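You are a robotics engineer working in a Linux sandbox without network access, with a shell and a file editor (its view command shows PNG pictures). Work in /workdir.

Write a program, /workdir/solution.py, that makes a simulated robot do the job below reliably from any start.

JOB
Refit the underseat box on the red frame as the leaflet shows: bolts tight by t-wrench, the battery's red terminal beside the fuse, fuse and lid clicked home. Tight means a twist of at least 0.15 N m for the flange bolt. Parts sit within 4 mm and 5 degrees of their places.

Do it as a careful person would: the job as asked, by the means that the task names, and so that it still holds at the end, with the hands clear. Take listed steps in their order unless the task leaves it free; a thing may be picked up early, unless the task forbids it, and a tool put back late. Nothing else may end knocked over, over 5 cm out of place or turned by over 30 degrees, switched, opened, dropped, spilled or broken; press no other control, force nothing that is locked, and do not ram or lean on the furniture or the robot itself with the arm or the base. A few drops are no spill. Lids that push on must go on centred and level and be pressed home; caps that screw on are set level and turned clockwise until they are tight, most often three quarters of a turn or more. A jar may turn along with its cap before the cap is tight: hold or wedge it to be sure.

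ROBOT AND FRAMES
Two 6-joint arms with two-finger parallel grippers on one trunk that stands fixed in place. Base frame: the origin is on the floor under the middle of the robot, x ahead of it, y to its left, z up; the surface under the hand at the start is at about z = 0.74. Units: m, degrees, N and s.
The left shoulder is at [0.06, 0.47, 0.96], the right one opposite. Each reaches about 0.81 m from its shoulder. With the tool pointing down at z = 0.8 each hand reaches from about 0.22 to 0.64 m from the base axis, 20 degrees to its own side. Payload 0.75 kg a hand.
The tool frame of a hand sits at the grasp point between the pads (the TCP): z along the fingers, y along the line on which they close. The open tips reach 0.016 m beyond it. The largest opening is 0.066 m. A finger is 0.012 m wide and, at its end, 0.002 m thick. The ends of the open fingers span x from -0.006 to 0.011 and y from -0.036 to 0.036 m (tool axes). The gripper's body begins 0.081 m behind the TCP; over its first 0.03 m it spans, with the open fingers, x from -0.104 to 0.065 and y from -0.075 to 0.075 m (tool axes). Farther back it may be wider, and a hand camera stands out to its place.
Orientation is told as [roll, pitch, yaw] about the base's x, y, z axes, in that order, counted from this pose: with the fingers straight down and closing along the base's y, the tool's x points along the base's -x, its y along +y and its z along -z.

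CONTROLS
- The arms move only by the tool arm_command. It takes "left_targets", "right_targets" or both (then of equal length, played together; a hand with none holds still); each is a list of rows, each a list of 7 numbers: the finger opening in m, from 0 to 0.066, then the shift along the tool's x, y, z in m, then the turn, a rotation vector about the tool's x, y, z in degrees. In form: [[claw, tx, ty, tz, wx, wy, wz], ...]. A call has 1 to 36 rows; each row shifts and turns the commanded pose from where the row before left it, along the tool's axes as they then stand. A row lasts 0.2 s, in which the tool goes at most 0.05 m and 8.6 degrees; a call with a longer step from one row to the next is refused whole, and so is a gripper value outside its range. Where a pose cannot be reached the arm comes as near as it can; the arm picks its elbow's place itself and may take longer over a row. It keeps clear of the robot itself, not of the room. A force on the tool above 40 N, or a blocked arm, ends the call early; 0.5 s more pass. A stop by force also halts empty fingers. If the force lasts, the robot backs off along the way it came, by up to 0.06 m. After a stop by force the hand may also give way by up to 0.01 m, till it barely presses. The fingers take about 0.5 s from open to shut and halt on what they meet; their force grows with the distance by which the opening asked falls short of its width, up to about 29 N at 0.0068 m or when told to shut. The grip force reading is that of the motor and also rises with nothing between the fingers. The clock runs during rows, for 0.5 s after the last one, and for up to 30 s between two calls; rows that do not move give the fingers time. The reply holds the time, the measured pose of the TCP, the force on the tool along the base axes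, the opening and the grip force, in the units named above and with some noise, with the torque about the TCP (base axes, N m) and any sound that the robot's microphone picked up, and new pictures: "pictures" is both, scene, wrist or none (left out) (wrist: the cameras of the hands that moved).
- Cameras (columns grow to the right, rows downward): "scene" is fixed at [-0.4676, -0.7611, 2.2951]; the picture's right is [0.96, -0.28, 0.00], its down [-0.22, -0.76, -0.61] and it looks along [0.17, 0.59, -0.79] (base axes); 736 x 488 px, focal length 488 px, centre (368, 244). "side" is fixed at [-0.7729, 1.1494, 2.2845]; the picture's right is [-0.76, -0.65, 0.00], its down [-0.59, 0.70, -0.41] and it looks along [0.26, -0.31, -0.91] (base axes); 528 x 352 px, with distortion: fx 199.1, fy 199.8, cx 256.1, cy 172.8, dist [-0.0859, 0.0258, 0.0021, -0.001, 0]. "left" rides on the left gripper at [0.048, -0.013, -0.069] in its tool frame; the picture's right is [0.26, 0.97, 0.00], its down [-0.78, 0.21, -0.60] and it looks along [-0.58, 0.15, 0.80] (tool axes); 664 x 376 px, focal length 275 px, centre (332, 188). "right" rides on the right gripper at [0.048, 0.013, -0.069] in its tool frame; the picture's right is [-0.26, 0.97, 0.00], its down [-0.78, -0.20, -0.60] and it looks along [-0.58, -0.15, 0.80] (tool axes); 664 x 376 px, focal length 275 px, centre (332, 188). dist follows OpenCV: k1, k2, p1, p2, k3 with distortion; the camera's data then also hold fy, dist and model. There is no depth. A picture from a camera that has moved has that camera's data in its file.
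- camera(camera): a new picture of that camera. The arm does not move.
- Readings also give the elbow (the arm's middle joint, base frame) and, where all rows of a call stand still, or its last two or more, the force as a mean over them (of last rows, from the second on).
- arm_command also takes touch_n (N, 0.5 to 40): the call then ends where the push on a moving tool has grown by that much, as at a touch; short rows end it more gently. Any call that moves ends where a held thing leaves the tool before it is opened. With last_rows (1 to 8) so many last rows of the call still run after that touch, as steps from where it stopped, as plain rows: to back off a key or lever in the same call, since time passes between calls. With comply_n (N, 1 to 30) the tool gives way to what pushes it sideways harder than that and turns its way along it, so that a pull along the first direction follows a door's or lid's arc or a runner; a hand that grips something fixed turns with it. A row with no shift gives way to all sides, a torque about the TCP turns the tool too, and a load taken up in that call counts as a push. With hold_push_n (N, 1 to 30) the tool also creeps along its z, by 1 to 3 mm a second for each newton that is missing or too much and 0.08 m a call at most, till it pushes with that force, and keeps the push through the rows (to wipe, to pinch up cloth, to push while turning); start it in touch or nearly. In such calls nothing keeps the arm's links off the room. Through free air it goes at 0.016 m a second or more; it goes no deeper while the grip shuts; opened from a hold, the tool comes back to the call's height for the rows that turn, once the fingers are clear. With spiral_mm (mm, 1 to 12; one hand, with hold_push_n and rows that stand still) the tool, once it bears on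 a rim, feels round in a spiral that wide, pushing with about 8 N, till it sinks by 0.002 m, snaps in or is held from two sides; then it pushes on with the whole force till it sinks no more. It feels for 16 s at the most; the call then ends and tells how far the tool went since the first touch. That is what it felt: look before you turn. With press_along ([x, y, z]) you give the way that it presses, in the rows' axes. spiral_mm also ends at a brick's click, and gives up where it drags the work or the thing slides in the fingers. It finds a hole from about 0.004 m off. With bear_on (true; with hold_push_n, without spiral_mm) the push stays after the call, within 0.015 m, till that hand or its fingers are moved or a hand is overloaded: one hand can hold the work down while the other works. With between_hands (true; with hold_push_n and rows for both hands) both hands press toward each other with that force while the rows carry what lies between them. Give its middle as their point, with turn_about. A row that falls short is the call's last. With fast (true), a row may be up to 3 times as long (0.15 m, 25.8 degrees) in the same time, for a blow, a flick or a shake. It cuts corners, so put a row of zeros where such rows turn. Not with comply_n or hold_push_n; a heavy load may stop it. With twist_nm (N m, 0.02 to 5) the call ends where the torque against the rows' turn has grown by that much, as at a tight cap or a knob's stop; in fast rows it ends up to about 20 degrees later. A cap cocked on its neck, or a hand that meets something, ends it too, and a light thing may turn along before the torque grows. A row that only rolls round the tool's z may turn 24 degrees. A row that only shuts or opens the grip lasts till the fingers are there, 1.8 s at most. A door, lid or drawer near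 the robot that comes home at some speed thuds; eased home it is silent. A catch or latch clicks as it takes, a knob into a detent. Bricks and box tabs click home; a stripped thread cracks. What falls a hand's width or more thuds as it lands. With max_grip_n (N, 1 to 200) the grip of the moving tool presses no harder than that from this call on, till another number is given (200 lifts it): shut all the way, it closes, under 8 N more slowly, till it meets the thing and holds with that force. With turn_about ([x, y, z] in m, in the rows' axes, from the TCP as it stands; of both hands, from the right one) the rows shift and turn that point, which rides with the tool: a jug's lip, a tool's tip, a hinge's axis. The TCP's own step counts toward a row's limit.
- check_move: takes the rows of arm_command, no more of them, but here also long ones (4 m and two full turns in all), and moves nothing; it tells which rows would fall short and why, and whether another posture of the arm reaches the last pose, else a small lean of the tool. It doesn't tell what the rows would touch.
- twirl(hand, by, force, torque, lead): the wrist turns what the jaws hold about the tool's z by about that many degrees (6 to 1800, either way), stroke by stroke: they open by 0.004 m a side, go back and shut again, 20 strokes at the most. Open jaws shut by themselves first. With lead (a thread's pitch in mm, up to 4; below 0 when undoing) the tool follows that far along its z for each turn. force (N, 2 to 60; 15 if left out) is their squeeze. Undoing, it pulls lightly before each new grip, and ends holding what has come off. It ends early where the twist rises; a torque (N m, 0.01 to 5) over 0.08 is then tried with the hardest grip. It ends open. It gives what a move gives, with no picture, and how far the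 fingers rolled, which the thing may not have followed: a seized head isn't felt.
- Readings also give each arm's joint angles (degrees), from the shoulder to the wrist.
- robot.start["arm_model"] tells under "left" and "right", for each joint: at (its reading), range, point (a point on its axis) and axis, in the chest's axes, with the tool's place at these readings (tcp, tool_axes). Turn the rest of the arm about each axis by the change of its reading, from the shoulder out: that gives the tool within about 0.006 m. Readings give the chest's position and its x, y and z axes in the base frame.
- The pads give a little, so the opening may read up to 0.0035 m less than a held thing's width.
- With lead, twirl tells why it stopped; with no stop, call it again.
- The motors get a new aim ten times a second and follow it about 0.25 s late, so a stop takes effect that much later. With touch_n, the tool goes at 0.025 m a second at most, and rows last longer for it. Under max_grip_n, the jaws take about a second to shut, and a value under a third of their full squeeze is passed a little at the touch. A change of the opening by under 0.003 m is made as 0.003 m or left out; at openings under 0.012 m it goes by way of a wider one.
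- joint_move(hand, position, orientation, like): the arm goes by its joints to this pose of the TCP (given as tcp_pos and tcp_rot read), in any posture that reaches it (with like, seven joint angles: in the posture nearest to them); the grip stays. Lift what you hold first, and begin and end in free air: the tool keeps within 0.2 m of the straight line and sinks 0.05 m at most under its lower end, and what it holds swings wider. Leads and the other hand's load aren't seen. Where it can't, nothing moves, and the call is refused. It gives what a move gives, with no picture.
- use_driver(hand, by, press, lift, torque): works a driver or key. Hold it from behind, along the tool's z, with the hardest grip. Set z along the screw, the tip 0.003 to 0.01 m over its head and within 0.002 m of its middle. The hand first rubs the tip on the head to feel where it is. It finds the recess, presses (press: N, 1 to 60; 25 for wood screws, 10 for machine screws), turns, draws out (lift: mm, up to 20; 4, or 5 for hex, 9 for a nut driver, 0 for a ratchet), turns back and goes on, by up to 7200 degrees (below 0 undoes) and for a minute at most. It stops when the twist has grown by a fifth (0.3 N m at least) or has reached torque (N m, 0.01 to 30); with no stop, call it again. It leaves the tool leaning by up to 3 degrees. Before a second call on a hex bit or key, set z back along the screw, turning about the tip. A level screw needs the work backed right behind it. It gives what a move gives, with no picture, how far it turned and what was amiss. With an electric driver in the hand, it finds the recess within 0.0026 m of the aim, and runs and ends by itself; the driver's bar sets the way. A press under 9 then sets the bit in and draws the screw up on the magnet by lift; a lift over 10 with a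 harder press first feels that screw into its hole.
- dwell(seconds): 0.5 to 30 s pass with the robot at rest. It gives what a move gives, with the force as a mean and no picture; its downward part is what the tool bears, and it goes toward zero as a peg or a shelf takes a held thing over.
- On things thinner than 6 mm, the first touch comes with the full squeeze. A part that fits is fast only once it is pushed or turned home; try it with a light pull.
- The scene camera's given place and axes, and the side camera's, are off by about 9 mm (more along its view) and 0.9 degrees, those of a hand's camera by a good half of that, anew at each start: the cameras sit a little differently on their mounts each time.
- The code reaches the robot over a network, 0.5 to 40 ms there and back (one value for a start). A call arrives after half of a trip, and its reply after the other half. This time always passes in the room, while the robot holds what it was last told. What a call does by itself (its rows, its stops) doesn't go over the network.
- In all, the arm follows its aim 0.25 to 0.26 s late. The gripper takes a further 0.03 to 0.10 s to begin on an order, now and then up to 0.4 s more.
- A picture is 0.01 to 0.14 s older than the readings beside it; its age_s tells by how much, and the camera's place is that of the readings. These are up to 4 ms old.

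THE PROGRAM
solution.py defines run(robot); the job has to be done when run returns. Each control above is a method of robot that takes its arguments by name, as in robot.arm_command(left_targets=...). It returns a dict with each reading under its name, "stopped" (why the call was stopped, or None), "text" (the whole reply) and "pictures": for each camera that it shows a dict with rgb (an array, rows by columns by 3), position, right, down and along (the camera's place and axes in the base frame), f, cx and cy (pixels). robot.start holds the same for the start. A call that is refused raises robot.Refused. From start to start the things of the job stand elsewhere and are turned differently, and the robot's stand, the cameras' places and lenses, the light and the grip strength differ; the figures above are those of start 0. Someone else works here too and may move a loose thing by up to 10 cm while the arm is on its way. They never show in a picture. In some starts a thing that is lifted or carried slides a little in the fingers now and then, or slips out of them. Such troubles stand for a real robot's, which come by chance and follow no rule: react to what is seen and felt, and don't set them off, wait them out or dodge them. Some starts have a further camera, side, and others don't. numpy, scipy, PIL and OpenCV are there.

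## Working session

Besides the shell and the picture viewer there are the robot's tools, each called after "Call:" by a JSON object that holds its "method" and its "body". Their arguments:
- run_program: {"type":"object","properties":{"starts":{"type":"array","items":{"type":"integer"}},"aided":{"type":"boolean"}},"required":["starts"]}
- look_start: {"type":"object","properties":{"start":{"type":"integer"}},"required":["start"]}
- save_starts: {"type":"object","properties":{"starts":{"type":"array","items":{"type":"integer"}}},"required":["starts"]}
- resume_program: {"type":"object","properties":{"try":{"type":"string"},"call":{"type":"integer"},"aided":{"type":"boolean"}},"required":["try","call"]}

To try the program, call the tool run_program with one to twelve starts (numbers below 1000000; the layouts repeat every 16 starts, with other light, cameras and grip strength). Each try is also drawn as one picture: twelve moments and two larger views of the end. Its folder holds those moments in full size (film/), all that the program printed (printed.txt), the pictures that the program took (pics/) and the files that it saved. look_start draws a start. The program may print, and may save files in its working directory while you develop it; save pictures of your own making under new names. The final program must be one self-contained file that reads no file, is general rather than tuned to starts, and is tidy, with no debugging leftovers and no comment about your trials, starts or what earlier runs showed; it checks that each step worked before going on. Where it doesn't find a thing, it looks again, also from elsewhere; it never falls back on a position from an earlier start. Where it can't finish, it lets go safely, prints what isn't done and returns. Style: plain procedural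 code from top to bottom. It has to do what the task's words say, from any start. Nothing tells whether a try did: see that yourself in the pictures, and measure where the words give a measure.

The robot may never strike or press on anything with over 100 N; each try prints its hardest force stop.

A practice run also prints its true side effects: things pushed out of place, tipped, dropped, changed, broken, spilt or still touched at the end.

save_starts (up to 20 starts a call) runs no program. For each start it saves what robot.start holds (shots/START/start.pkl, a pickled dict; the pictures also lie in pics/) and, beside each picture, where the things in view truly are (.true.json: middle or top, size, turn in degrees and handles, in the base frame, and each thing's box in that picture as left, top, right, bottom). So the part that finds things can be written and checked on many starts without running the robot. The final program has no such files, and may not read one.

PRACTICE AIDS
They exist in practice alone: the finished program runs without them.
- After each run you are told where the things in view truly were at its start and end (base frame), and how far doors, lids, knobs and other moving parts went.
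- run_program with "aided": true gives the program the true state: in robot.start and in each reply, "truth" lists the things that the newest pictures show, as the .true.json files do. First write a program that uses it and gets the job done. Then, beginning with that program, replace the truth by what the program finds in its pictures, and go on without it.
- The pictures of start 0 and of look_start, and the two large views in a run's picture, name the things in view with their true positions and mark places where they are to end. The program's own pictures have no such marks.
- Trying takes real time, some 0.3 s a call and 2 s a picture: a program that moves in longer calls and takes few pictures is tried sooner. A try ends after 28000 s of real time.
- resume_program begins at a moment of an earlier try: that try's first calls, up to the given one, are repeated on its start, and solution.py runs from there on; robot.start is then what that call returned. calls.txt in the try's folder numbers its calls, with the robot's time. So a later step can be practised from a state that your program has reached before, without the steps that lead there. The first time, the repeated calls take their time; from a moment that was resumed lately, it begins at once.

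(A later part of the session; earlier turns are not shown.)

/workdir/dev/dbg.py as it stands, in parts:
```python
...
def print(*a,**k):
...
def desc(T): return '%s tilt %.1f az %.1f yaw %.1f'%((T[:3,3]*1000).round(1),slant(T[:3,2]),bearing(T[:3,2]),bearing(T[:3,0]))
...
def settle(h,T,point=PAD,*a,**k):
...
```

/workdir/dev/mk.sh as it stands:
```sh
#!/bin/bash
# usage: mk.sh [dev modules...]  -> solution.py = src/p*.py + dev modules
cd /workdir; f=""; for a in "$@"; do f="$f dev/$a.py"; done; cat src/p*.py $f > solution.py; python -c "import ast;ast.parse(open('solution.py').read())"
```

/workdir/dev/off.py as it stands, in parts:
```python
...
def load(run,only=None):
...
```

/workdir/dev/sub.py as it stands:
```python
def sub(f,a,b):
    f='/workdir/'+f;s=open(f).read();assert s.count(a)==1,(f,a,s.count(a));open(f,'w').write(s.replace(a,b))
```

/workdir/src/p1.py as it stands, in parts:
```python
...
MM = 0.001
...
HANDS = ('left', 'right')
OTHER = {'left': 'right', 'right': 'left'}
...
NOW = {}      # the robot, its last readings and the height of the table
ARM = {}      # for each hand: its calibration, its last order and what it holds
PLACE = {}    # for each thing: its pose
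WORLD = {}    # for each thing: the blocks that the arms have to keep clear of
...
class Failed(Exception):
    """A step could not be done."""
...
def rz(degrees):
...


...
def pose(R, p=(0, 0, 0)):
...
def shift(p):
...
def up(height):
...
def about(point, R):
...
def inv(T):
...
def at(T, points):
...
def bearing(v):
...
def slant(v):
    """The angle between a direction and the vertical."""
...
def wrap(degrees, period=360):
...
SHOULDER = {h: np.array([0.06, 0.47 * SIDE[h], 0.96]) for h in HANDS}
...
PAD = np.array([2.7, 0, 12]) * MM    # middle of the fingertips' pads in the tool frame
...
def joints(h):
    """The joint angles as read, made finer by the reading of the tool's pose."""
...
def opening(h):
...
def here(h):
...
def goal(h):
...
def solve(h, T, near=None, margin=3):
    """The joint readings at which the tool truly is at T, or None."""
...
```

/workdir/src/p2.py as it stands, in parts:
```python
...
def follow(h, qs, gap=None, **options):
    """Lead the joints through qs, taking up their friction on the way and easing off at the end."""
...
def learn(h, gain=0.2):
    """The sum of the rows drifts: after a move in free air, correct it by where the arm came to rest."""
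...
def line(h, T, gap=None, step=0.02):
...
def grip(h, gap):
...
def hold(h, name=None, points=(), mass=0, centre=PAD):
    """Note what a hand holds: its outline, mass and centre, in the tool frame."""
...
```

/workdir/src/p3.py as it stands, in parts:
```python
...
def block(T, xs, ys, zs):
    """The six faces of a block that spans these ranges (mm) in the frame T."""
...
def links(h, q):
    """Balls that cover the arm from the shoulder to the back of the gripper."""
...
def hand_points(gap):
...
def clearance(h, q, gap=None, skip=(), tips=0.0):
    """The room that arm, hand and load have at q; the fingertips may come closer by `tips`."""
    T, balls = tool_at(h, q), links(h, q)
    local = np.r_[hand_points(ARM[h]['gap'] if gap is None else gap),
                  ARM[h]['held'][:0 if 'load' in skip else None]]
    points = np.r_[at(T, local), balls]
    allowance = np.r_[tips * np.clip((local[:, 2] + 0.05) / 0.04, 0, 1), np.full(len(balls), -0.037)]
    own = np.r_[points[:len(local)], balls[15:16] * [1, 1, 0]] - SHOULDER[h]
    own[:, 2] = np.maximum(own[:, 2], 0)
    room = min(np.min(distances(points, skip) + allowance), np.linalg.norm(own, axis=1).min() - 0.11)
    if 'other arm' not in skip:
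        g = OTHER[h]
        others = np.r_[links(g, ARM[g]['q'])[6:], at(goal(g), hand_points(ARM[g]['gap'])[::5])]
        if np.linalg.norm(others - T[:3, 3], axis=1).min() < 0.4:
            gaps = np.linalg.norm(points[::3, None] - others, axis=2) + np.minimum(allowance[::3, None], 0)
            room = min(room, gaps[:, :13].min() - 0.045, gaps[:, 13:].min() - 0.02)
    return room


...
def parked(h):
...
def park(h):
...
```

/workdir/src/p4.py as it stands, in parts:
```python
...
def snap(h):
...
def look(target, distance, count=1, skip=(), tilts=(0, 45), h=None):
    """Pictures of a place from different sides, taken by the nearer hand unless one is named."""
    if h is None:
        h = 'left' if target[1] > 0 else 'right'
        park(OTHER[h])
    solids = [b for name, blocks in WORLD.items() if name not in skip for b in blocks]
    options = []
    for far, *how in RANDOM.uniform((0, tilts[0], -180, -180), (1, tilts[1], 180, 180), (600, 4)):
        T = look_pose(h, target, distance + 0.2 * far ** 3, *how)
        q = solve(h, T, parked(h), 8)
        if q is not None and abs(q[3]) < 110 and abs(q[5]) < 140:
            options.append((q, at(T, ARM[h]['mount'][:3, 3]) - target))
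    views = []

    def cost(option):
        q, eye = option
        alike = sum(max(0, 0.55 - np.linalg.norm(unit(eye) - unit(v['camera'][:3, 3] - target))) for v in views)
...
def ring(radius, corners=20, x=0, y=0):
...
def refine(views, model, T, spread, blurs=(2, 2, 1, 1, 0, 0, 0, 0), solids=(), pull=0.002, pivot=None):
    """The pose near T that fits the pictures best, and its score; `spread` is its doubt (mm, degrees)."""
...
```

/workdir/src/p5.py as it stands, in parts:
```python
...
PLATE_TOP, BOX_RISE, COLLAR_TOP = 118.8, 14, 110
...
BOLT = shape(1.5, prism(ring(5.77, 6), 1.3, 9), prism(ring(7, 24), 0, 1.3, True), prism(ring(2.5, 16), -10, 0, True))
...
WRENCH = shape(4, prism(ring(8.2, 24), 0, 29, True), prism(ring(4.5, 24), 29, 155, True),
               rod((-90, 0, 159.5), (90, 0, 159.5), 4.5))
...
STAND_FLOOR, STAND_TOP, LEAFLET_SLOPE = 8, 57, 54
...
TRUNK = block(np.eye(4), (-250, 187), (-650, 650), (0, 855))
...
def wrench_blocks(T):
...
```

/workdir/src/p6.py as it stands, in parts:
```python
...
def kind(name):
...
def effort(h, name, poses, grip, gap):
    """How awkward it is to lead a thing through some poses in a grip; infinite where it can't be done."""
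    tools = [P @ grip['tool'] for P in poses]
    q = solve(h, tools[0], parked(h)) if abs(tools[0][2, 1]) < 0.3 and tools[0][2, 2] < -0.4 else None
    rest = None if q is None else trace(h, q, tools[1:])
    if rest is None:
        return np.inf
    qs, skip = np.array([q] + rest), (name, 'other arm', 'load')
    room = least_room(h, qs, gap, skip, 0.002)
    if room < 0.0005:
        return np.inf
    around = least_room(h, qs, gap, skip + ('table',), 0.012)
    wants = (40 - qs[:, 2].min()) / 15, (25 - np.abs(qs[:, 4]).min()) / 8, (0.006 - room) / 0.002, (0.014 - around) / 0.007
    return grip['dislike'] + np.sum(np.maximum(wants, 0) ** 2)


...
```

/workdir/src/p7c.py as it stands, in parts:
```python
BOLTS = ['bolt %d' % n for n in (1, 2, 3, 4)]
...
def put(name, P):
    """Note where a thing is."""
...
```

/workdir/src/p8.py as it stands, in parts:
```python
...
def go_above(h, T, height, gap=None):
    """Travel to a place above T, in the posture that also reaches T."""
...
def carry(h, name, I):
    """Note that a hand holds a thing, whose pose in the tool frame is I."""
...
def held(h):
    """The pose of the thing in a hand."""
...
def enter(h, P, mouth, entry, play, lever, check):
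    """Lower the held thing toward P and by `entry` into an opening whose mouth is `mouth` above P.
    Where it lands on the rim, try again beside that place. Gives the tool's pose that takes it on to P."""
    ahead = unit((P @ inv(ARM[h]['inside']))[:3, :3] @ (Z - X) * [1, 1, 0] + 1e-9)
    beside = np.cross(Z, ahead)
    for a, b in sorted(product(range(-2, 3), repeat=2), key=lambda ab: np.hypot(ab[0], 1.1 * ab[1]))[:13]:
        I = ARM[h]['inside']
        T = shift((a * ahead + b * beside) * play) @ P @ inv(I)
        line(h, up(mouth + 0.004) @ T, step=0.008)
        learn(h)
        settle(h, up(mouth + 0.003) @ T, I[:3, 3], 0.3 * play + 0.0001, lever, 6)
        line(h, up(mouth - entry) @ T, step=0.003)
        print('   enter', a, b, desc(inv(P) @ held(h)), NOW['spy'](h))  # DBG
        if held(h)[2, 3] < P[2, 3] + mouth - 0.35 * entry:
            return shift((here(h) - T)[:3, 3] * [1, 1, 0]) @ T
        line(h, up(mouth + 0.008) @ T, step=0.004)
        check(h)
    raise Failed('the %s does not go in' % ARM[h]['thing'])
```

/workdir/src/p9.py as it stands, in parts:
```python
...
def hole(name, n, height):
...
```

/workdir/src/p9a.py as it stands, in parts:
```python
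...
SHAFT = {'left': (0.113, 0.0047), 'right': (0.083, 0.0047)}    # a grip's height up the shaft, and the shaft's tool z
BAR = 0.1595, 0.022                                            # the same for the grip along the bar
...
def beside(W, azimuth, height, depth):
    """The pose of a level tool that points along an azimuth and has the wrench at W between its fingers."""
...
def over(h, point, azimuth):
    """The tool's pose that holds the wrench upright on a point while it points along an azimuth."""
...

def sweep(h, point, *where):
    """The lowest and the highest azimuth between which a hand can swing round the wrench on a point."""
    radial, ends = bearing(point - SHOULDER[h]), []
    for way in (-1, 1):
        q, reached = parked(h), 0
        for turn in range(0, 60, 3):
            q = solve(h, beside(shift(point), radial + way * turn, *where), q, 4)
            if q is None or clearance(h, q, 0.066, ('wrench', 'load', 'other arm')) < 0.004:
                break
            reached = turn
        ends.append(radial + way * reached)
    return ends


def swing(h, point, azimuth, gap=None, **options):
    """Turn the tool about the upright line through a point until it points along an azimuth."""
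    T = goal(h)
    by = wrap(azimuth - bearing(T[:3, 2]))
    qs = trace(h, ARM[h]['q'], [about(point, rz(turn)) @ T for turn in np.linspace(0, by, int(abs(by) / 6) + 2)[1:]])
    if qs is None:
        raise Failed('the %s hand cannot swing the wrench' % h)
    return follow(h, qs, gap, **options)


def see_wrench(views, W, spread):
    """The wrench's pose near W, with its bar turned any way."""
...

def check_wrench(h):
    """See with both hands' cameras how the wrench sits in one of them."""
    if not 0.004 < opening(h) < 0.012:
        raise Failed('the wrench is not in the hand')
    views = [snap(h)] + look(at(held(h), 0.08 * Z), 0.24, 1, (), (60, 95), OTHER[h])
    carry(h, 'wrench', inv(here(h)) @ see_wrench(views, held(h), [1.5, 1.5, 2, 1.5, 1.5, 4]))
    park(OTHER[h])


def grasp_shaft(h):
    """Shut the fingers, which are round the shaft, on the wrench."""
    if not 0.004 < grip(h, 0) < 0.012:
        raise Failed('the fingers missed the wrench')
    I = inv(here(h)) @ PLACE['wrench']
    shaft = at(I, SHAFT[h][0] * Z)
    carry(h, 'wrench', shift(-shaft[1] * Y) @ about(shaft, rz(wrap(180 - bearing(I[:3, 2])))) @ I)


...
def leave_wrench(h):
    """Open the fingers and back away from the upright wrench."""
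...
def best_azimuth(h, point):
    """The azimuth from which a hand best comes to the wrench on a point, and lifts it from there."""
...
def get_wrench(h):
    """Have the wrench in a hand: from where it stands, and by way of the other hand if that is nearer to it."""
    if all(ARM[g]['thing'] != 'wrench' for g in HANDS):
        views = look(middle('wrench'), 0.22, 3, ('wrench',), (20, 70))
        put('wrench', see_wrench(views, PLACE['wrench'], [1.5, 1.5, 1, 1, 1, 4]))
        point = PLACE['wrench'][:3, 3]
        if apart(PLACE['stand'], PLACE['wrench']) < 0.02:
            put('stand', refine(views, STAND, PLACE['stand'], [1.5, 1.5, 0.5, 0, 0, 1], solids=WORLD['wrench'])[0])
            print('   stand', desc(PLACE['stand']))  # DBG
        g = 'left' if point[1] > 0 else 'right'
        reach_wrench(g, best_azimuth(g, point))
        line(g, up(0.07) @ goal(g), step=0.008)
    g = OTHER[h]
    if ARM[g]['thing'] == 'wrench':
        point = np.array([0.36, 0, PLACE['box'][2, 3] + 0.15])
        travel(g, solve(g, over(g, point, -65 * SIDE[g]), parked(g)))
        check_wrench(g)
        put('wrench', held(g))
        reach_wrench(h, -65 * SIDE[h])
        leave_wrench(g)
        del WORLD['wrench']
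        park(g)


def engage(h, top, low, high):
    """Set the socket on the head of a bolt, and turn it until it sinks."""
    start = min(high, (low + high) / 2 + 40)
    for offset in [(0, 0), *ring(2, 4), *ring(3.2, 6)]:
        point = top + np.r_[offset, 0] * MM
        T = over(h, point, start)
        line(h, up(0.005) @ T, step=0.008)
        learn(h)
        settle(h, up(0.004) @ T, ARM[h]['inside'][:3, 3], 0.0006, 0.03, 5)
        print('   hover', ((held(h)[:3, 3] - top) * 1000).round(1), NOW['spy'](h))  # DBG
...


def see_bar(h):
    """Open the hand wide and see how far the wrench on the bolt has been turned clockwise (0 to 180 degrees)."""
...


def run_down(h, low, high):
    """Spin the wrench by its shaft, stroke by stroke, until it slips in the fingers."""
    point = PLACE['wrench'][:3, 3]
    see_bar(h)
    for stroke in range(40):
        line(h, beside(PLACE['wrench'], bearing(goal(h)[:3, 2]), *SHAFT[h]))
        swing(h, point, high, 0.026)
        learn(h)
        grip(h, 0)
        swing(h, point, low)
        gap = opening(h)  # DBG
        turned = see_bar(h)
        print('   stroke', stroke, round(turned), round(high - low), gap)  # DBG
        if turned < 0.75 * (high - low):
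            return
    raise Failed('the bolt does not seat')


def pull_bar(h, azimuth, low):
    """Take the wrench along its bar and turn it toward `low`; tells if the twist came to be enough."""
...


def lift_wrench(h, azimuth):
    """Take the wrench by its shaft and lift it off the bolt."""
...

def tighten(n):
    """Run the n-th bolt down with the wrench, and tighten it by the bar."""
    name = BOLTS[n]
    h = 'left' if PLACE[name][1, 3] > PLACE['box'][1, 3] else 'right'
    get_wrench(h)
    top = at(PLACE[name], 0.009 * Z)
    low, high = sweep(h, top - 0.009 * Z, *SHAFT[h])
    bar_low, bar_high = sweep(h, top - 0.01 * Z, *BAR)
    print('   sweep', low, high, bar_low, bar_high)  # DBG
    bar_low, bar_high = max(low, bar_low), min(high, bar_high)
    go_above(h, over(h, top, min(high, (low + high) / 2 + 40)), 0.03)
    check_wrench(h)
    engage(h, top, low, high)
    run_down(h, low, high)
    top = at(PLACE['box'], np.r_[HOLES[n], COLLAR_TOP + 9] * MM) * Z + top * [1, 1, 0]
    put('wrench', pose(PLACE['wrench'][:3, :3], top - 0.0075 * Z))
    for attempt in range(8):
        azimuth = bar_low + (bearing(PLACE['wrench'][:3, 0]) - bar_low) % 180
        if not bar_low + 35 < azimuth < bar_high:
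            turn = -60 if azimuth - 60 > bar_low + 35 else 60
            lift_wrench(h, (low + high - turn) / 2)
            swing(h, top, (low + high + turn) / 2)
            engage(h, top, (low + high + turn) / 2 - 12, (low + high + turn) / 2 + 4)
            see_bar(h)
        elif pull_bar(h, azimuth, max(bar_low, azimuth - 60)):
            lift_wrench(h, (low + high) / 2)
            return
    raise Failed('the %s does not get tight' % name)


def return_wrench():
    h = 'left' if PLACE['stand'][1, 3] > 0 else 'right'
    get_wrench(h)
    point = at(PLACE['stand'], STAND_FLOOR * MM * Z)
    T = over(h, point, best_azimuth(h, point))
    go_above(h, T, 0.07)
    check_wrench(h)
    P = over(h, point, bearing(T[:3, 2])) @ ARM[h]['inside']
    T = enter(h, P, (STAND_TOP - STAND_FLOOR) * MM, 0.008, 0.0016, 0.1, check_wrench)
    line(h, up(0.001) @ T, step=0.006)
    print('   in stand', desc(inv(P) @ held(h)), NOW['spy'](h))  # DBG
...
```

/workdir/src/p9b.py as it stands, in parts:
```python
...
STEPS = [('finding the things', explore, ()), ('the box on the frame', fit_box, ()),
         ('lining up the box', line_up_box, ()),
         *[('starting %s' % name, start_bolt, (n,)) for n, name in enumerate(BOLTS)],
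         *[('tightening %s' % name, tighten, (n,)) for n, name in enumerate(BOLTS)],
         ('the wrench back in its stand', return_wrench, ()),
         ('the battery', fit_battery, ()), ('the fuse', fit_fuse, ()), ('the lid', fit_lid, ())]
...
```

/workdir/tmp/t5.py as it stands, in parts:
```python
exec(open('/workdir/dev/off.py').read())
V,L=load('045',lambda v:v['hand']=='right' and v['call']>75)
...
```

View /workdir/tmp/a.png

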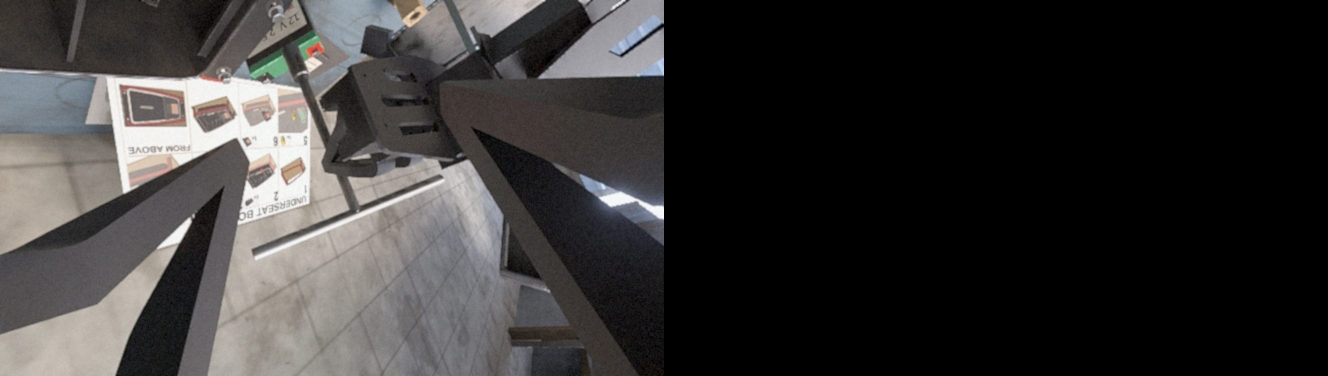

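```bash
cd /workdir && export OMP_NUM_THREADS=1
cat > tmp/ed.py <<'E'
exec(open('/workdir/dev/sub.py').read())
sub('src/p3.py',"""        others = np.r_[links(g, ARM[g]['q'])[6:], at(goal(g), hand_points(ARM[g]['gap'])[::5])]
""","""        others = np.r_[links(g, ARM[g]['q'])[6:], at(goal(g), np.r_[hand_points(ARM[g]['gap']), ARM[g]['held']][::5])]
""")
sub('src/p4.py',"""    solids = [b for name, blocks in WORLD.items() if name not in skip for b in blocks]
    options = []
""","""    solids = [b for name, blocks in WORLD.items() if name not in skip for b in blocks]
    solids.append(block(goal(OTHER[h]), (-104, 70), (-80, 80), (-300, -55)))
    options = []
""")
E
python tmp/ed.py; cat > dev/e30.py <<'E'
def experiment(n):
    h='left';name=BOLTS[0];g='right'
    get_wrench(h)
    top = at(PLACE[name], 0.009 * Z);yaw=bearing(PLACE[name][:3,0]);print('bolt',desc(PLACE[name]))
    def aimed(point):
        T=over(h,point,-30);return about(point,rz(wrap(yaw-bearing((T@ARM[h]['inside'])[:3,0]),60)))@T
    go_above(h,aimed(top),0.02)
    look(top+0.03*Z,0.16,1,(),(50,85),g)
    def both():
        views=[snap(h),snap(g)]
        W,sc=refine(views,WRENCH,held(h),[1,1,1,0.7,0.7,2],(2,1,1,0,0,0),pivot=at(here(h),PAD))
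        B,sb=refine(views[1:],BOLT,PLACE[name],[0.7,0.7,0.7,0,0,3],(1,1,0,0),solids=wrench_blocks(W))
        print('   both',((W[:3,3]-top)*1000).round(1),'tilt %.1f'%slant(W[:3,2]),'yaw %.1f'%wrap(bearing(W[:3,0])-yaw,60),round(sc,2),'kin',((held(h)[:3,3]-top)*1000).round(1),'bolt',((B-PLACE[name])[:3,3]*1000).round(1),round(sb,2),[(t['yaw'],t['centre'][2]) for t in NOW['truth'] if 'wrench' in t['name'] or 'bolt' in t['name'] and np.linalg.norm(t['centre']-top)<0.02])
        return W
    for off in [(0,0),(1,0),(2,0),(3,0),(-1,0),(-2,0),(-3,0),(0,1),(0,2),(0,3),(0,-1),(0,-2),(0,-3),(0,0)]:
        print('OFFSET',off)
        carry(h,'wrench',inv(here(h))@both())
        T=aimed(top+np.r_[off,0]*MM)
        line(h,up(0.005)@T,step=0.004);learn(h)
        settle(h,up(0.002)@T,ARM[h]['inside'][:3,3],0.0005,0.03,6)
        both()
        line(h,up(-0.003)@T,step=0.002);both()
        line(h,up(-0.008)@T,step=0.002);both()
        line(h,up(0.008)@T,step=0.003)
STEPS[7]=('exp',experiment,(0,))
STOP[0]=8;TRIES[0]=1
E
dev/mk.sh dbg e30
```

```text
(no output)
```

Call:
{"method": "resume_program", "body": {"try": "045_start0", "call": 493, "aided": true}}

```text
start 0: the program ran to its end; ended at 1216 s after 243 calls; force stops 0; side effects: tub wrench is still touched; picture: runs/046_start0/film.png
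truly, at the start (base frame, m): underseat box middle [0.55, -0.319, 0.795], turned -29.0 degrees; slim battery middle [0.544, 0.352, 0.787], turned -114.0 degrees; flange bolt middle [0.442, 0.474, 0.747], turned -140.0 degrees; flange bolt middle [0.388, 0.484, 0.755], turned -108.0 degrees; flange bolt middle [0.429, 0.415, 0.747], turned 37.0 degrees; fuse block middle [0.307, 0.223, 0.748], turned -166.0 degrees; battery lid middle [0.597, 0.506, 0.749], turned 169.0 degrees; short t-wrench middle [0.395, 0.54, 0.83], turned 0.0 degrees; leaflet middle [0.794, 0.387, 0.873], turned -88.0 degrees
truly, at the end (base frame, m): underseat box middle [0.495, 0.051, 0.809], turned -90.0 degrees; slim battery middle [0.544, 0.352, 0.787], turned -114.0 degrees; flange bolt middle [0.41, -0.132, 0.869], turned -104.0 degrees; fuse block middle [0.307, 0.223, 0.748], turned -166.0 degrees; battery lid middle [0.597, 0.506, 0.749], turned 169.0 degrees; short t-wrench middle [0.443, 0.231, 0.966], turned -91.0 degrees; lid middle [0.243, -0.661, 1.121], turned 177.0 degrees; spray can middle [0.243, -0.661, 1.037], turned 177.0 degrees; coolant bottle middle [0.382, -0.657, 1.059], turned 176.0 degrees; motor oil bottle middle [0.094, -0.655, 1.059], turned -180.0 degrees; motor oil bottle middle [-0.044, -0.655, 1.059], turned 177.0 degrees; leaflet middle [0.794, 0.387, 0.873], turned -88.0 degrees
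Not done: tightening bolt 2
RESULT t 1215.7 cpu 5 calls 243 pics 117 troubles []
```

```bash
cd /workdir && cat $(ls -d runs/* | tail -1)/debug.txt
```

```text
resumed /workdir/runs/045_start0/ck_07.pkl
== step 7 exp call 494 t 1008.2 cpu 0 pics 0 06:42:52
   wrench [395.6 539.6 748. ] tilt 0.3 az 75.2 yaw 179.9 0.41 | TRUE off [ 0.7  0.  -0. ] yaw 0 tilt 0
   stand [395.7 540.3 740.2] tilt 0.0 az 0.0 yaw -0.2
   wrench [395.9 539.8 748.7] tilt 0.2 az -3.7 yaw -180.0 0.44 | TRUE off [ 1.1 -0.2  0.7] yaw 0 tilt 0
   settle True 0 [ 0.4 -0.4  0.9] [-0.2 -0.2 -0.2]
bolt [445.3 231.9 869.3] tilt 0.0 az 0.0 yaw 28.6
OFFSET (0, 0)
   both [ 1.1 -1.5 19.8] tilt 0.3 yaw -1.9 0.46 kin [ 0.8 -2.2 19.4] bolt [ 0.3  0.3 -0.1] 0.26 [(28.0, 0.869), (-94.0, 0.979)]
   settle True 3 [0.  0.1 0.2] [ 0.3  0.3 -0.3]
   both [ 0.7 -0.3  1.5] tilt 0.3 yaw -0.8 0.44 kin [0.  0.1 2.2] bolt [ 0.5 -0.2  0.1] 0.21 [(28.0, 0.869), (-92.0, 0.962)]
   both [ 0.8  0.2 -2. ] tilt 0.3 yaw 0.1 0.43 kin [ 0.1  0.2 -2.2] bolt [ 0.3 -0.2 -0.1] 0.09 [(28.0, 0.869), (-92.0, 0.958)]
   both [ 0.5 -0.5 -7.8] tilt 0.1 yaw -0.9 0.43 kin [ 0.4 -0.6 -6.7] bolt [ 0.7 -0.1  0.9] 0.13 [(28.0, 0.869), (-92.0, 0.953)]
OFFSET (1, 0)
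   both [-0.4 -0.   5.8] tilt 0.5 yaw -0.7 0.45 kin [-1.1  0.5  6.1] bolt [ 0.5 -0.1 -0.2] 0.23 [(28.0, 0.869), (-92.0, 0.966)]
   settle True 3 [-0.  -0.1  0.9] [0.  0.1 0. ]
   both [ 1.6 -0.1  2.6] tilt 0.2 yaw 0.5 0.44 kin [ 1.  -0.1  2.9] bolt [ 0.9 -0.1  0.1] 0.22 [(28.0, 0.869), (-91.0, 0.963)]
   both [ 2.  -0.6 -0.3] tilt 0.3 yaw 0.4 0.42 kin [ 2.1 -1.1 -0.5] bolt [ 0.6 -0.4  0.4] 0.23 [(28.0, 0.869), (-91.0, 0.96)]
   both [-0.  -0.8 -7.4] tilt 0.2 yaw -0.0 0.41 kin [ 1.9 -1.7 -6.5] bolt [ 0.7 -0.4  0.6] 0.16 [(28.0, 0.869), (-91.0, 0.953)]
OFFSET (2, 0)
   both [-0.7 -0.6  6.3] tilt 0.4 yaw -0.4 0.43 kin [ 0.4 -0.7  6.8] bolt [ 0.4 -0.3 -0.2] 0.24 [(28.0, 0.869), (-91.0, 0.967)]
   settle True 2 [-0.1  0.1  0.4] [ 0.2  0.1 -0. ]
   both [1.7 0.3 2.6] tilt 0.3 yaw 0.7 0.42 kin [1.9 0.1 2.4] bolt [ 0.2  0.  -0.2] 0.25 [(28.0, 0.869), (-91.0, 0.963)]
   both [ 3.  -0.3 -0.4] tilt 0.6 yaw 0.9 0.44 kin [ 3.5 -0.8 -0.1] bolt [0.  0.5 0.1] 0.24 [(28.0, 0.869), (-91.0, 0.96)]
   both [ 3.5 -0.4 -0.3] tilt 0.6 yaw 1.1 0.43 kin [ 5.3 -1.8 -0.1] bolt [0.3 0.  0.1] 0.26 [(28.0, 0.869), (-91.0, 0.96)]
OFFSET (3, 0)
   both [ 0.9 -0.4  6.6] tilt 0.4 yaw 0.3 0.44 kin [ 2.3 -1.3  7.1] bolt [ 0.3 -0.2 -0.4] 0.26 [(28.0, 0.869), (-91.0, 0.967)]
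   settle True 1 [ 0.1 -0.3 -0.2] [ 0.2  0.1 -0.4]
   both [ 3.  -0.7  1.4] tilt 0.3 yaw -0.8 0.43 kin [ 3.1 -0.3  1.8] bolt [ 0.3 -0.3 -0.8] 0.24 [(28.0, 0.869), (-92.0, 0.962)]
   both [ 4.4 -0.7 -0. ] tilt 0.1 yaw 0.4 0.44 kin [ 5.1 -1.1 -0.6] bolt [0.4 0.  0.2] 0.25 [(28.0, 0.869), (-91.0, 0.96)]
   both [ 4.7 -0.7  0. ] tilt 0.1 yaw 0.3 0.42 kin [ 6.9 -1.9 -0.5] bolt [0.5 0.1 0.2] 0.24 [(28.0, 0.869), (-91.0, 0.96)]
OFFSET (-1, 0)
   both [1.6 0.3 6.4] tilt 1.2 yaw 0.5 0.42 kin [ 2.9 -1.   5.5] bolt [0.6 0.2 0.3] 0.23 [(28.0, 0.869), (-91.0, 0.966)]
   settle True 4 [ 0.  -0.  -0.1] [-0.4  0.1  0. ]
   both [-0.7  0.1  1.8] tilt 0.4 yaw -0.4 0.42 kin [-1.  -0.   1.9] bolt [ 0.5 -0.1  0.2] 0.14 [(28.0, 0.869), (-92.0, 0.962)]
   both [-0.2 -0.3 -3.5] tilt 0.4 yaw 0.0 0.41 kin [-0.2  0.1 -3.1] bolt [ 0.5 -0.2  0.5] 0.07 [(28.0, 0.869), (-92.0, 0.957)]
   both [-0.2 -0.2 -7.4] tilt 0.3 yaw -0.5 0.43 kin [-0.6  0.3 -7.4] bolt [ 0.7 -0.1  0.8] 0.13 [(28.0, 0.869), (-92.0, 0.953)]
OFFSET (-2, 0)
   both [-0.5  1.7  5.8] tilt 0.4 yaw -0.4 0.44 kin [-1.3  2.5  5.2] bolt [ 0.5 -0.   0. ] 0.23 [(28.0, 0.869), (-91.0, 0.965)]
   settle False 6 [ 0.3 -0.4  0.7] [-0.5 -0.  -0.1]
   both [-1.2 -0.8  1.9] tilt 0.8 yaw 0.0 0.43 kin [-1.7 -0.4  2.7] bolt [ 0.4 -0.5  0. ] 0.18 [(28.0, 0.869), (-91.0, 0.962)]
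   both [-0.4 -0.2 -1.9] tilt 0.7 yaw -0.5 0.4 kin [-1.6  0.7 -1.3] bolt [ 0.6 -0.4  0. ] 0.06 [(28.0, 0.869), (-91.0, 0.958)]
   both [-0.2 -0.2 -6.7] tilt 1.1 yaw 0.3 0.4 kin [-1.5  0.6 -6.1] bolt [ 0.4 -0.2  0.3] 0.12 [(28.0, 0.869), (-91.0, 0.953)]
OFFSET (-3, 0)
   both [-1.  -0.7  4.1] tilt 1.3 yaw -0.2 0.41 kin [-4.   1.2  4.6] bolt [ 0.5 -0.7  0.2] 0.16 [(28.0, 0.869), (-91.0, 0.964)]
   settle False 6 [ 0.5 -0.2  1.7] [-0.1 -0.2 -0.4]
   both [-2.4 -0.3  3.2] tilt 0.5 yaw -0.1 0.43 kin [-2.5 -0.2  3.7] bolt [ 0.7 -0.5 -0. ] 0.17 [(28.0, 0.869), (-91.0, 0.964)]
   both [-0.7 -0.  -1.5] tilt 0.9 yaw 0.2 0.44 kin [-1.6  0.7 -0.8] bolt [ 0.7 -0.6  0. ] 0.13 [(28.0, 0.869), (-91.0, 0.959)]
   both [ 0.2 -0.6 -5.9] tilt 1.6 yaw 0.1 0.43 kin [-1.7  0.6 -5.2] bolt [ 0.6 -0.2  0.1] 0.13 [(28.0, 0.869), (-91.0, 0.955)]
OFFSET (0, 1)
   both [-0.8 -1.3  6. ] tilt 1.7 yaw 0.5 0.42 kin [-3.9  0.8  5.7] bolt [ 0.4 -0.7  0.1] 0.22 [(28.0, 0.869), (-91.0, 0.966)]
   settle False 6 [0.5 0.4 0. ] [ 0.   0.3 -0. ]
   both [0.6 0.8 1.7] tilt 0.4 yaw 1.1 0.42 kin [0.5 1.4 2. ] bolt [ 0.5 -0.4 -0.2] 0.22 [(28.0, 0.869), (-91.0, 0.961)]
   both [3.6 0.3 0.4] tilt 1.6 yaw 2.1 0.41 kin [2.3 0.6 0.7] bolt [ 0.4 -0.2  0.1] 0.22 [(28.0, 0.869), (-91.0, 0.96)]
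   both [4.4 0.3 0.5] tilt 1.3 yaw 0.4 0.41 kin [ 4.3 -0.5  0.5] bolt [ 0.7 -0.3 -0.1] 0.22 [(28.0, 0.869), (-91.0, 0.96)]
OFFSET (0, 2)
   both [0.4 0.9 6.3] tilt 0.3 yaw -0.1 0.43 kin [0.  1.  6.9] bolt [ 0.7 -0.3 -0.1] 0.25 [(28.0, 0.869), (-91.0, 0.967)]
   settle True 3 [-0.1 -0.   0.3] [0.1 0.5 0.1]
   both [-0.1  1.7  1.9] tilt 0.3 yaw 0.2 0.43 kin [-0.1  2.   2.3] bolt [ 0.6 -0.4 -0.4] 0.25 [(28.0, 0.869), (-91.0, 0.962)]
   both [3.7 1.3 0.5] tilt 1.3 yaw 0.4 0.41 kin [2.9 1.  0. ] bolt [ 0.7 -0.4 -0.3] 0.22 [(28.0, 0.869), (-91.0, 0.96)]
   both [ 3.5  0.9 -0.2] tilt 1.1 yaw 0.5 0.4 kin [ 3.8  0.4 -0. ] bolt [ 0.6 -0.4 -0.3] 0.23 [(28.0, 0.869), (-91.0, 0.96)]
OFFSET (0, 3)
   both [-0.1  2.5  6.7] tilt 0.1 yaw 0.2 0.41 kin [-0.8  2.5  6.4] bolt [ 0.5 -0.5 -0.3] 0.27 [(28.0, 0.869), (-91.0, 0.967)]
   settle True 3 [-0.2 -0.3 -0.4] [0.1 0.4 0.1]
   both [-0.7  2.8  1.6] tilt 0.7 yaw -0.1 0.41 kin [-0.2  2.7  1.6] bolt [ 0.6 -0.5 -0.3] 0.25 [(28.0, 0.869), (-91.0, 0.962)]
   both [1.9 1.5 0.4] tilt 0.7 yaw 0.5 0.4 kin [2.1 1.2 0.3] bolt [ 0.6 -0.5 -0.4] 0.23 [(28.0, 0.869), (-91.0, 0.96)]
   both [2.4 1.3 0.3] tilt 0.9 yaw 0.5 0.4 kin [3.5 0.5 0.3] bolt [ 0.9 -0.5 -0.1] 0.22 [(28.0, 0.869), (-91.0, 0.96)]
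OFFSET (0, -1)
   both [0.1 4.1 5.5] tilt 0.2 yaw 0.3 0.43 kin [0.4 4.1 5.5] bolt [ 0.6 -0.6 -0.3] 0.26 [(28.0, 0.869), (-90.0, 0.965)]
   settle True 5 [ 0.1 -0.1  0.2] [-0.  -0.1  0. ]
   both [ 0.7 -1.1  2. ] tilt 0.4 yaw 0.0 0.41 kin [ 0.1 -1.1  2.2] bolt [ 0.7 -0.8 -0.2] 0.16 [(28.0, 0.869), (-91.0, 0.962)]
   both [ 0.7 -1.  -2. ] tilt 0.5 yaw 0.4 0.41 kin [ 1.  -1.2 -1. ] bolt [ 0.4 -0.7 -0.1] 0.18 [(28.0, 0.869), (-91.0, 0.959)]
   both [ 0.6 -0.2 -7.1] tilt 0.5 yaw 0.0 0.41 kin [ 1.4 -1.2 -7.1] bolt [ 0.8 -0.4  0.1] 0.12 [(28.0, 0.869), (-91.0, 0.953)]
OFFSET (0, -2)
   both [-0.3 -1.6  6.5] tilt 0.6 yaw -0.3 0.42 kin [-0.8 -1.   6.3] bolt [ 0.7 -0.6 -0.1] 0.19 [(28.0, 0.869), (-91.0, 0.966)]
   settle True 3 [-0.   0.  -0.1] [ 0.2 -0.1  0.3]
   both [-0.2 -2.4  1.8] tilt 0.2 yaw 1.3 0.42 kin [-0.  -2.   1.9] bolt [ 0.8 -0.4 -0.4] 0.16 [(28.0, 0.869), (-90.0, 0.961)]
   both [ 1.1 -3.7  0.9] tilt 0.8 yaw 2.2 0.42 kin [ 1.1 -3.1  0.7] bolt [ 0.6 -0.5  0.1] 0.16 [(28.0, 0.869), (-91.0, 0.96)]
   both [ 2.2 -3.  -0.6] tilt 1.2 yaw 1.2 0.42 kin [ 3.4 -4.2  0.2] bolt [ 0.7 -0.5 -0. ] 0.22 [(28.0, 0.869), (-90.0, 0.96)]
OFFSET (0, -3)
   both [-0.9 -1.   6.2] tilt 0.0 yaw 0.9 0.43 kin [-0.8 -1.2  6.4] bolt [ 0.9 -0.5 -0.2] 0.18 [(28.0, 0.869), (-90.0, 0.966)]
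   settle False 6 [-0.1 -0.5  0.7] [-0.3 -0.  -0.1]
   both [ 0.7 -3.6  2.5] tilt 0.5 yaw 0.0 0.42 kin [-0.1 -3.5  2.7] bolt [ 0.7 -0.6 -0.2] 0.14 [(28.0, 0.869), (-91.0, 0.963)]
   both [ 0.9 -3.5  0.3] tilt 0.5 yaw 1.7 0.41 kin [ 1.4 -3.3  0.1] bolt [ 0.6 -0.5 -0. ] 0.14 [(28.0, 0.869), (-91.0, 0.96)]
   both [ 1.9 -3.2 -0.2] tilt 0.9 yaw 0.0 0.4 kin [ 3.4 -4.8 -0.1] bolt [ 0.7 -0.4 -0.1] 0.15 [(28.0, 0.869), (-91.0, 0.96)]
OFFSET (0, 0)
   both [-1.6 -2.3  3.5] tilt 0.4 yaw -0.2 0.4 kin [-1.2 -2.8  4.1] bolt [ 0.5 -0.7 -0.1] 0.13 [(28.0, 0.869), (-91.0, 0.964)]
   settle True 4 [ 0.2  0.1 -0.3] [-0.1  0.2  0.5]
   both [0.6 0.1 2.3] tilt 0.0 yaw 0.6 0.4 kin [0.2 0.1 1.7] bolt [ 0.7 -0.5 -0.1] 0.2 [(28.0, 0.869), (-90.0, 0.963)]
   both [ 1.2 -0.6 -2. ] tilt 0.4 yaw 0.3 0.41 kin [ 0.2 -0.4 -2.1] bolt [ 0.6 -0.6 -0.1] 0.13 [(28.0, 0.869), (-91.0, 0.959)]
   both [ 1.  -0.6 -7.6] tilt 0.5 yaw 0.4 0.41 kin [ 0.5 -0.7 -8. ] bolt [ 0.8 -0.3  0.4] 0.16 [(28.0, 0.869), (-91.0, 0.953)]
== step 8 tightening bolt 2 call 734 t 1208.6 cpu 5 pics 117 06:44:48
== step -1 end call 734 t 1208.6 cpu 5 pics 117 06:44:48
Not done: tightening bolt 2
RESULT t 1215.7 cpu 5 calls 243 pics 117 troubles []
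```

```bash
cd /workdir && export OMP_NUM_THREADS=1 && cat > tmp/t6.py <<'E'
exec(open('/workdir/dev/off.py').read())
V,L=load('045',lambda v:False)
B0=PLACE['box'].copy();F0=PLACE['frame'].copy()
for k in list(WORLD): del WORLD[k]
WORLD['room']=[TRUNK]
for h in HANDS: hold(h);ARM[h]['q']=parked(h)
S=set()
for n in range(16):
    t=json.load(open(glob.glob(f'/workdir/shots/{n}/pics/*scene.true.json')[0]))
    w=[x for f in glob.glob(f'/workdir/shots/{n}/pics/*.true.json') for x in (lambda j:j if isinstance(j,list) else j.get('things',[]))(json.load(open(f))) if x['name']=='short t-wrench']
    if w: S.add((w[0]['centre'][0],w[0]['centre'][1]))
print(sorted(S))
import itertools
def sweep2(h, point, *where):
    radial, ends = bearing(point - SHOULDER[h]), []
    for way in (-1, 1):
        q, reached = parked(h), -1
        for turn in range(0, 100, 3):
            q = solve(h, beside(shift(point), radial + way * turn, *where), q, 4)
            if q is None or clearance(h, q, 0.066, ('wrench', 'load', 'other arm')) < 0.004: break
            reached = turn
        ends.append(way*reached)
    return ends
for wx,wy in sorted(S):
    D=shift([wx-0.395,wy-0.54,0]);put('box',D@B0);put('frame',D@F0)
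    out=[]
    for n in range(4):
        h='left' if n<2 else 'right'
        p=hole('box',n,COLLAR_TOP+1.5)
        out.append((round(np.linalg.norm((p-SHOULDER[h])[:2]),2),sweep2(h,p,*SHAFT[h]),sweep2(h,p,*BAR)))
    print(wx,wy,*['%s %s %s |'%o for o in out])
E
python tmp/t6.py
```

```text
[(0.295, 0.39), (0.345, 0.39), (0.345, 0.49), (0.395, 0.34), (0.395, 0.44), (0.395, 0.54), (0.445, 0.39), (0.445, 0.44), (0.445, 0.49), (0.445, 0.54), (0.495, 0.49)]
0.295 0.39 0.48 [-99, 99] [-99, 99] | 0.55 [-90, 90] [-90, 90] | 0.31 [1, -1] [1, -1] | 0.46 [-99, 99] [-99, 99] |
0.345 0.39 0.51 [-99, 99] [-99, 99] | 0.58 [-81, 81] [-81, 81] | 0.35 [-99, 99] [-99, 99] | 0.51 [-99, 99] [-99, 99] |
0.345 0.49 0.44 [-99, 99] [-99, 99] | 0.52 [-99, 99] [-96, 96] | 0.42 [-99, 99] [-99, 99] | 0.55 [-87, 90] [-90, 90] |
0.395 0.34 0.58 [-81, 81] [-81, 81] | 0.66 [-63, 63] [-63, 63] | 0.38 [-99, 99] [-99, 99] | 0.54 [-93, 93] [-93, 93] |
0.395 0.44 0.51 [-99, 99] [-99, 99] | 0.59 [-78, 78] [-78, 78] | 0.42 [-99, 99] [-99, 99] | 0.57 [-84, 84] [-84, 84] |
0.395 0.54 0.45 [-99, 99] [-99, 99] | 0.54 [-93, 93] [-93, 93] | 0.49 [-99, 99] [-99, 99] | 0.62 [-69, 69] [-72, 72] |
0.445 0.39 0.58 [-81, 81] [-81, 81] | 0.66 [-60, 60] [-63, 63] | 0.44 [-99, 99] [-99, 99] | 0.6 [-75, 75] [-78, 78] |
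0.445 0.44 0.55 [-90, 90] [-90, 90] | 0.63 [-69, 69] [-69, 69] | 0.47 [-99, 99] [-99, 99] | 0.62 [-72, 72] [-72, 72] |
0.445 0.49 0.52 [-99, 99] [-96, 96] | 0.61 [-75, 75] [-75, 75] | 0.49 [-99, 99] [-99, 99] | 0.64 [-66, 66] [-69, 69] |
0.445 0.54 0.5 [-99, 99] [-99, 99] | 0.59 [-81, 81] [-81, 81] | 0.52 [-96, 96] [-96, 96] | 0.66 [-57, 60] [-63, 63] |
0.495 0.49 0.57 [-87, 87] [-87, 87] | 0.65 [-63, 63] [-63, 63] | 0.54 [-93, 93] [-93, 93] | 0.68 [-54, 54] [-57, 57] |
```

```bash
cd /workdir && export OMP_NUM_THREADS=1 && cat > tmp/ed.py <<'E'
exec(open('/workdir/dev/sub.py').read())
import re
s=open('src/p9a.py').read()
def between_(a,b,new):
    global s
    i=s.index(a);j=s.index(b,i) if b else len(s)
    s=s[:i]+new+s[j:]
between_('def sweep(','def swing(','''def sweep(h, point):
    """The lowest and the highest azimuth between which a hand can swing round the wrench on a point."""
    spans, q = [[]], parked(h)
    for azimuth in bearing(point - SHOULDER[h]) + np.arange(-87, 88, 3):
        qs = [solve(h, beside(shift(point), azimuth, *where), q, 4) for where in (SHAFT[h], BAR)]
        if all(q is not None and clearance(h, q, 0.066, ('wrench', 'load', 'other arm')) > 0.004 for q in qs):
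            spans[-1].append(azimuth)
        else:
            spans.append([])
    span = max(spans, key=len)
    if len(span) < 22:
        raise Failed('the %s hand has no room to turn the wrench' % h)
    return span[0], span[-1]


''')
between_('def check_wrench(','def grasp_shaft(','''def watch(h, point, name=None):
    """Bring the other hand's camera to bear on the wrench in a hand, whose socket is near a point.
    A thing there that is known well shows by how much that camera is off."""
    views = look(point + 0.04 * Z, 0.17, 1, (), (50, 90), OTHER[h])
    if not views:
        raise Failed('the wrench cannot be watched')
    NOW['watch'] = np.eye(4)
    if name:
        P, score = refine(views, kind(name)['model'], PLACE[name], [0.8, 0.8, 0.8, 0, 0, 1], (1, 1, 0, 0, 0))
        print('   watch', ((P - PLACE[name])[:3, 3] * 1000).round(1), round(score, 2), np.linalg.norm(views[0]['camera'][:3, 3] - point).round(3))  # DBG
        if score > 0.15:
            NOW['watch'] = shift((PLACE[name] - P)[:3, 3])
    check_wrench(h)


def check_wrench(h):
    """See with both hands' cameras how the wrench sits in one of them."""
    if not 0.004 < opening(h) < 0.012:
        raise Failed('the wrench is not in the hand')
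    other = snap(OTHER[h])
    views = [snap(h), dict(other, camera=NOW['watch'] @ other['camera'])]
    carry(h, 'wrench', inv(here(h)) @ see_wrench(views, held(h), [1.5, 1.5, 2, 1.5, 1.5, 4]))


''')
s=s.replace('''        check_wrench(g)
        put('wrench', held(g))''','''        watch(g, point)
        put('wrench', held(g))''')
between_('def engage(','def see_bar(','''def engage(h, name, azimuth):
    """Set the socket on the head of a bolt, flats to flats, with the hand within 30 degrees of an azimuth."""
    point = at(PLACE[name], 0.0015 * Z)
    W = over(h, point, azimuth) @ ARM[h]['inside']
    go_above(h, W @ inv(ARM[h]['inside']), 0.03)
    watch(h, point, name)
    W = over(h, point, azimuth) @ ARM[h]['inside']
    W = W @ pose(rz(wrap(bearing(PLACE[name][:3, 0]) - bearing(W[:3, 0]), 60)))
    line(h, up(0.025) @ W @ inv(ARM[h]['inside']))
    enter(h, W, 0.0075, 0.008, 0.0013, 0.03, check_wrench)
    put('wrench', W)
    hold(h)
    follow(h, [joints(h)], 0.026)
    park(OTHER[h])
    see_bar(h)


''')
between_('def run_down(','def pull_bar(','''def run_down(h, low, high):
    """Spin the wrench by its shaft, stroke by stroke, until it slips in the fingers."""
    point = PLACE['wrench'][:3, 3]
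    for stroke in range(int(3000 / (high - low))):
        line(h, beside(PLACE['wrench'], bearing(goal(h)[:3, 2]), *SHAFT[h]))
        swing(h, point, high, 0.026)
        learn(h)
        grip(h, 0)
        swing(h, point, low)
        gap = opening(h)  # DBG
        turned = see_bar(h)
        print('   stroke', stroke, round(turned), round(high - low), gap)  # DBG
        if turned < 0.75 * (high - low):
            return
    raise Failed('the bolt does not seat')


''')
between_('def tighten(',None,'''def tighten(n):
    """Run the n-th bolt down with the wrench, and tighten it by the bar."""
    name = BOLTS[n]
    h = 'left' if PLACE[name][1, 3] > PLACE['box'][1, 3] else 'right'
    get_wrench(h)
    place = PLACE[name][:2, 3]
    seated = np.r_[place, hole('box', n, COLLAR_TOP)[2]]
    low, high = sweep(h, seated)
    centre = (low + high) / 2
    print('   sweep', low, high)  # DBG
    engage(h, name, centre)
    run_down(h, max(low, centre - 57), min(high, centre + 57))
    put('wrench', pose(PLACE['wrench'][:3, :3], seated + 0.0015 * Z))
    for attempt in range(8):
        put(name, pose(PLACE['wrench'][:3, :3] @ rz(5), seated))
        azimuth = low + (bearing(PLACE['wrench'][:3, 0]) - low) % 180
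        if not low + 40 < azimuth < high:
            turn = -60 if azimuth - 60 > low + 40 and azimuth - 60 < high else 60
            lift_wrench(h, centre - turn / 2)
            engage(h, name, centre + turn / 2)
        elif pull_bar(h, azimuth, max(low, azimuth - 60)):
            lift_wrench(h, centre)
            return
    raise Failed('the %s does not get tight' % name)


def return_wrench():
    h = 'left' if PLACE['stand'][1, 3] > 0 else 'right'
    get_wrench(h)
    point = at(PLACE['stand'], STAND_FLOOR * MM * Z)
    azimuth = best_azimuth(h, point)
    go_above(h, over(h, point, azimuth), 0.07)
    watch(h, point + 0.05 * Z, 'stand')
    W = over(h, point, azimuth) @ ARM[h]['inside']
    T = enter(h, W, (STAND_TOP - STAND_FLOOR) * MM, 0.008, 0.0016, 0.1, check_wrench)
    line(h, up(0.001) @ T, step=0.006)
    print('   in stand', desc(inv(W) @ held(h)), NOW['spy'](h))  # DBG
    leave_wrench(h)
    if see_wrench([snap(h)], W, [1, 1, 2, 1.5, 1.5, 3])[2, 3] > point[2] + 0.01:
        raise Failed('the wrench does not stand in its stand')
''')
open('src/p9a.py','w').write(s)
sub('src/p8.py','''    for a, b in sorted(product(range(-2, 3), repeat=2), key=lambda ab: np.hypot(ab[0], 1.1 * ab[1]))[:13]:
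''','''    for a, b in [(0, 0), (-0.6, 0), *-ring(1.1, 6)[[1, 5, 3, 0, 2, 4]], *-ring(2, 7)]:
''')
sub('src/p8.py','''settle(h, up(mouth + 0.003) @ T, I[:3, 3], 0.3 * play + 0.0001, lever, 6)''','''settle(h, up(mouth + 0.0025) @ T, I[:3, 3], 0.3 * play + 0.0001, lever, 6)''')
sub('src/p8.py','''        line(h, up(mouth + 0.004) @ T, step=0.008)''','''        line(h, up(mouth + 0.0035) @ T, step=0.008)''')
E
python tmp/ed.py; echo "STOP[0]=12;TRIES[0]=1" > dev/stop.py && dev/mk.sh dbg stop
```

```text
(no output)
```

Call:
{"method": "resume_program", "body": {"try": "045_start0", "call": 493, "aided": true}}

```text
start 0: the program ran to its end; ended at 1358 s after 166 calls; force stops 0; side effects: none; picture: runs/047_start0/film.png
truly, at the start (base frame, m): underseat box middle [0.55, -0.319, 0.795], turned -29.0 degrees; slim battery middle [0.544, 0.352, 0.787], turned -114.0 degrees; flange bolt middle [0.442, 0.474, 0.747], turned -140.0 degrees; flange bolt middle [0.388, 0.484, 0.755], turned -108.0 degrees; flange bolt middle [0.429, 0.415, 0.747], turned 37.0 degrees; fuse block middle [0.307, 0.223, 0.748], turned -166.0 degrees; battery lid middle [0.597, 0.506, 0.749], turned 169.0 degrees; short t-wrench middle [0.395, 0.54, 0.83], turned 0.0 degrees; leaflet middle [0.794, 0.387, 0.873], turned -88.0 degrees
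truly, at the end (base frame, m): underseat box middle [0.495, 0.051, 0.809], turned -90.0 degrees; slim battery middle [0.544, 0.352, 0.787], turned -114.0 degrees; flange bolt middle [0.41, -0.132, 0.869], turned -104.0 degrees; fuse block middle [0.307, 0.223, 0.748], turned -166.0 degrees; battery lid middle [0.597, 0.506, 0.749], turned 169.0 degrees; lid middle [0.243, -0.661, 1.121], turned 177.0 degrees; spray can middle [0.243, -0.661, 1.037], turned 177.0 degrees; coolant bottle middle [0.382, -0.657, 1.059], turned 176.0 degrees; lid middle [0.382, -0.657, 1.163], turned 176.0 degrees; motor oil bottle middle [0.094, -0.655, 1.059], turned -180.0 degrees; lid middle [0.094, -0.655, 1.163], turned -180.0 degrees; short t-wrench middle [0.445, 0.232, 0.948], turned 128.0 degrees; motor oil bottle middle [-0.044, -0.655, 1.059], turned 177.0 degrees; lid middle [-0.044, -0.655, 1.163], turned 177.0 degrees
Not done: tightening bolt 1
RESULT t 1357.9 cpu 4 calls 166 pics 31 troubles ['the left hand cannot swing the wrench']
```

```bash
cd /workdir && cat $(ls -d runs/* | tail -1)/debug.txt | grep -v "^   wrench.*tilt [01]\.[0-9] az.*tilt 0$"
```

```text
resumed /workdir/runs/045_start0/ck_07.pkl
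== step 7 tightening bolt 1 call 494 t 1008.2 cpu 0 pics 0 06:46:37
   stand [395.7 540.  740. ] tilt 0.0 az 0.0 yaw -0.2
   settle True 1 [-0.1 -0.8 -0.4] [ 0.2  0.2 -0. ]
   sweep -118.70874726396883 55.291252736031176
   watch [0.  0.5 0.4] 0.21 0.187
   settle False 6 [ 0.   0.7 -0.6] [0.3 0.4 0.2]
   enter 0 0 [-2.6  0.6  5.3] tilt 0.8 az -7.4 yaw -0.1 | TRUE off [ 1.4 -1.3 -1. ] yaw -107 tilt 0
   wrench [445.  232.6 886.4] tilt 0.6 az 146.2 yaw 133.7 0.45 | TRUE off [-0.7  0.1  0.4] yaw -106 tilt 1
   settle True 0 [-0.  -0.2  0.9] [-0.   0.1 -0. ]
   enter -0.6 0 [0.1 0.2 0.3] tilt 0.3 az -63.2 yaw 0.1 | TRUE off [-0.8  0.3  0. ] yaw -91 tilt 1
   stroke 0 109 114 0.0063
   stroke 1 101 114 0.0066
   stroke 2 104 114 0.0063
   stroke 3 102 114 0.0063
   stroke 4 104 114 0.0063
   stroke 5 111 114 0.0063
   stroke 6 110 114 0.0066
   stroke 7 111 114 0.0066
   stroke 8 98 114 0.0066
   stroke 9 112 114 0.0066
   stroke 10 112 114 0.0066
   stroke 11 116 114 0.0066
   stroke 12 113 114 0.0066
   stroke 13 95 114 0.0056
   stroke 14 104 114 0.0063
   stroke 15 105 114 0.0066
   stroke 16 106 114 0.0066
   stroke 17 112 114 0.0063
   stroke 18 14 114 0.0059
   settle True 3 [ 0.5 -0.   0.5] [ 0.2 -0.  -0.4]
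 ['traced', 'tighten', 'pull_bar', 'swing']
Trouble: the left hand cannot swing the wrench
== step -1 end call 657 t 1355.7 cpu 4 pics 31 06:48:58
Not done: tightening bolt 1
RESULT t 1357.9 cpu 4 calls 166 pics 31 troubles ['the left hand cannot swing the wrench']
```

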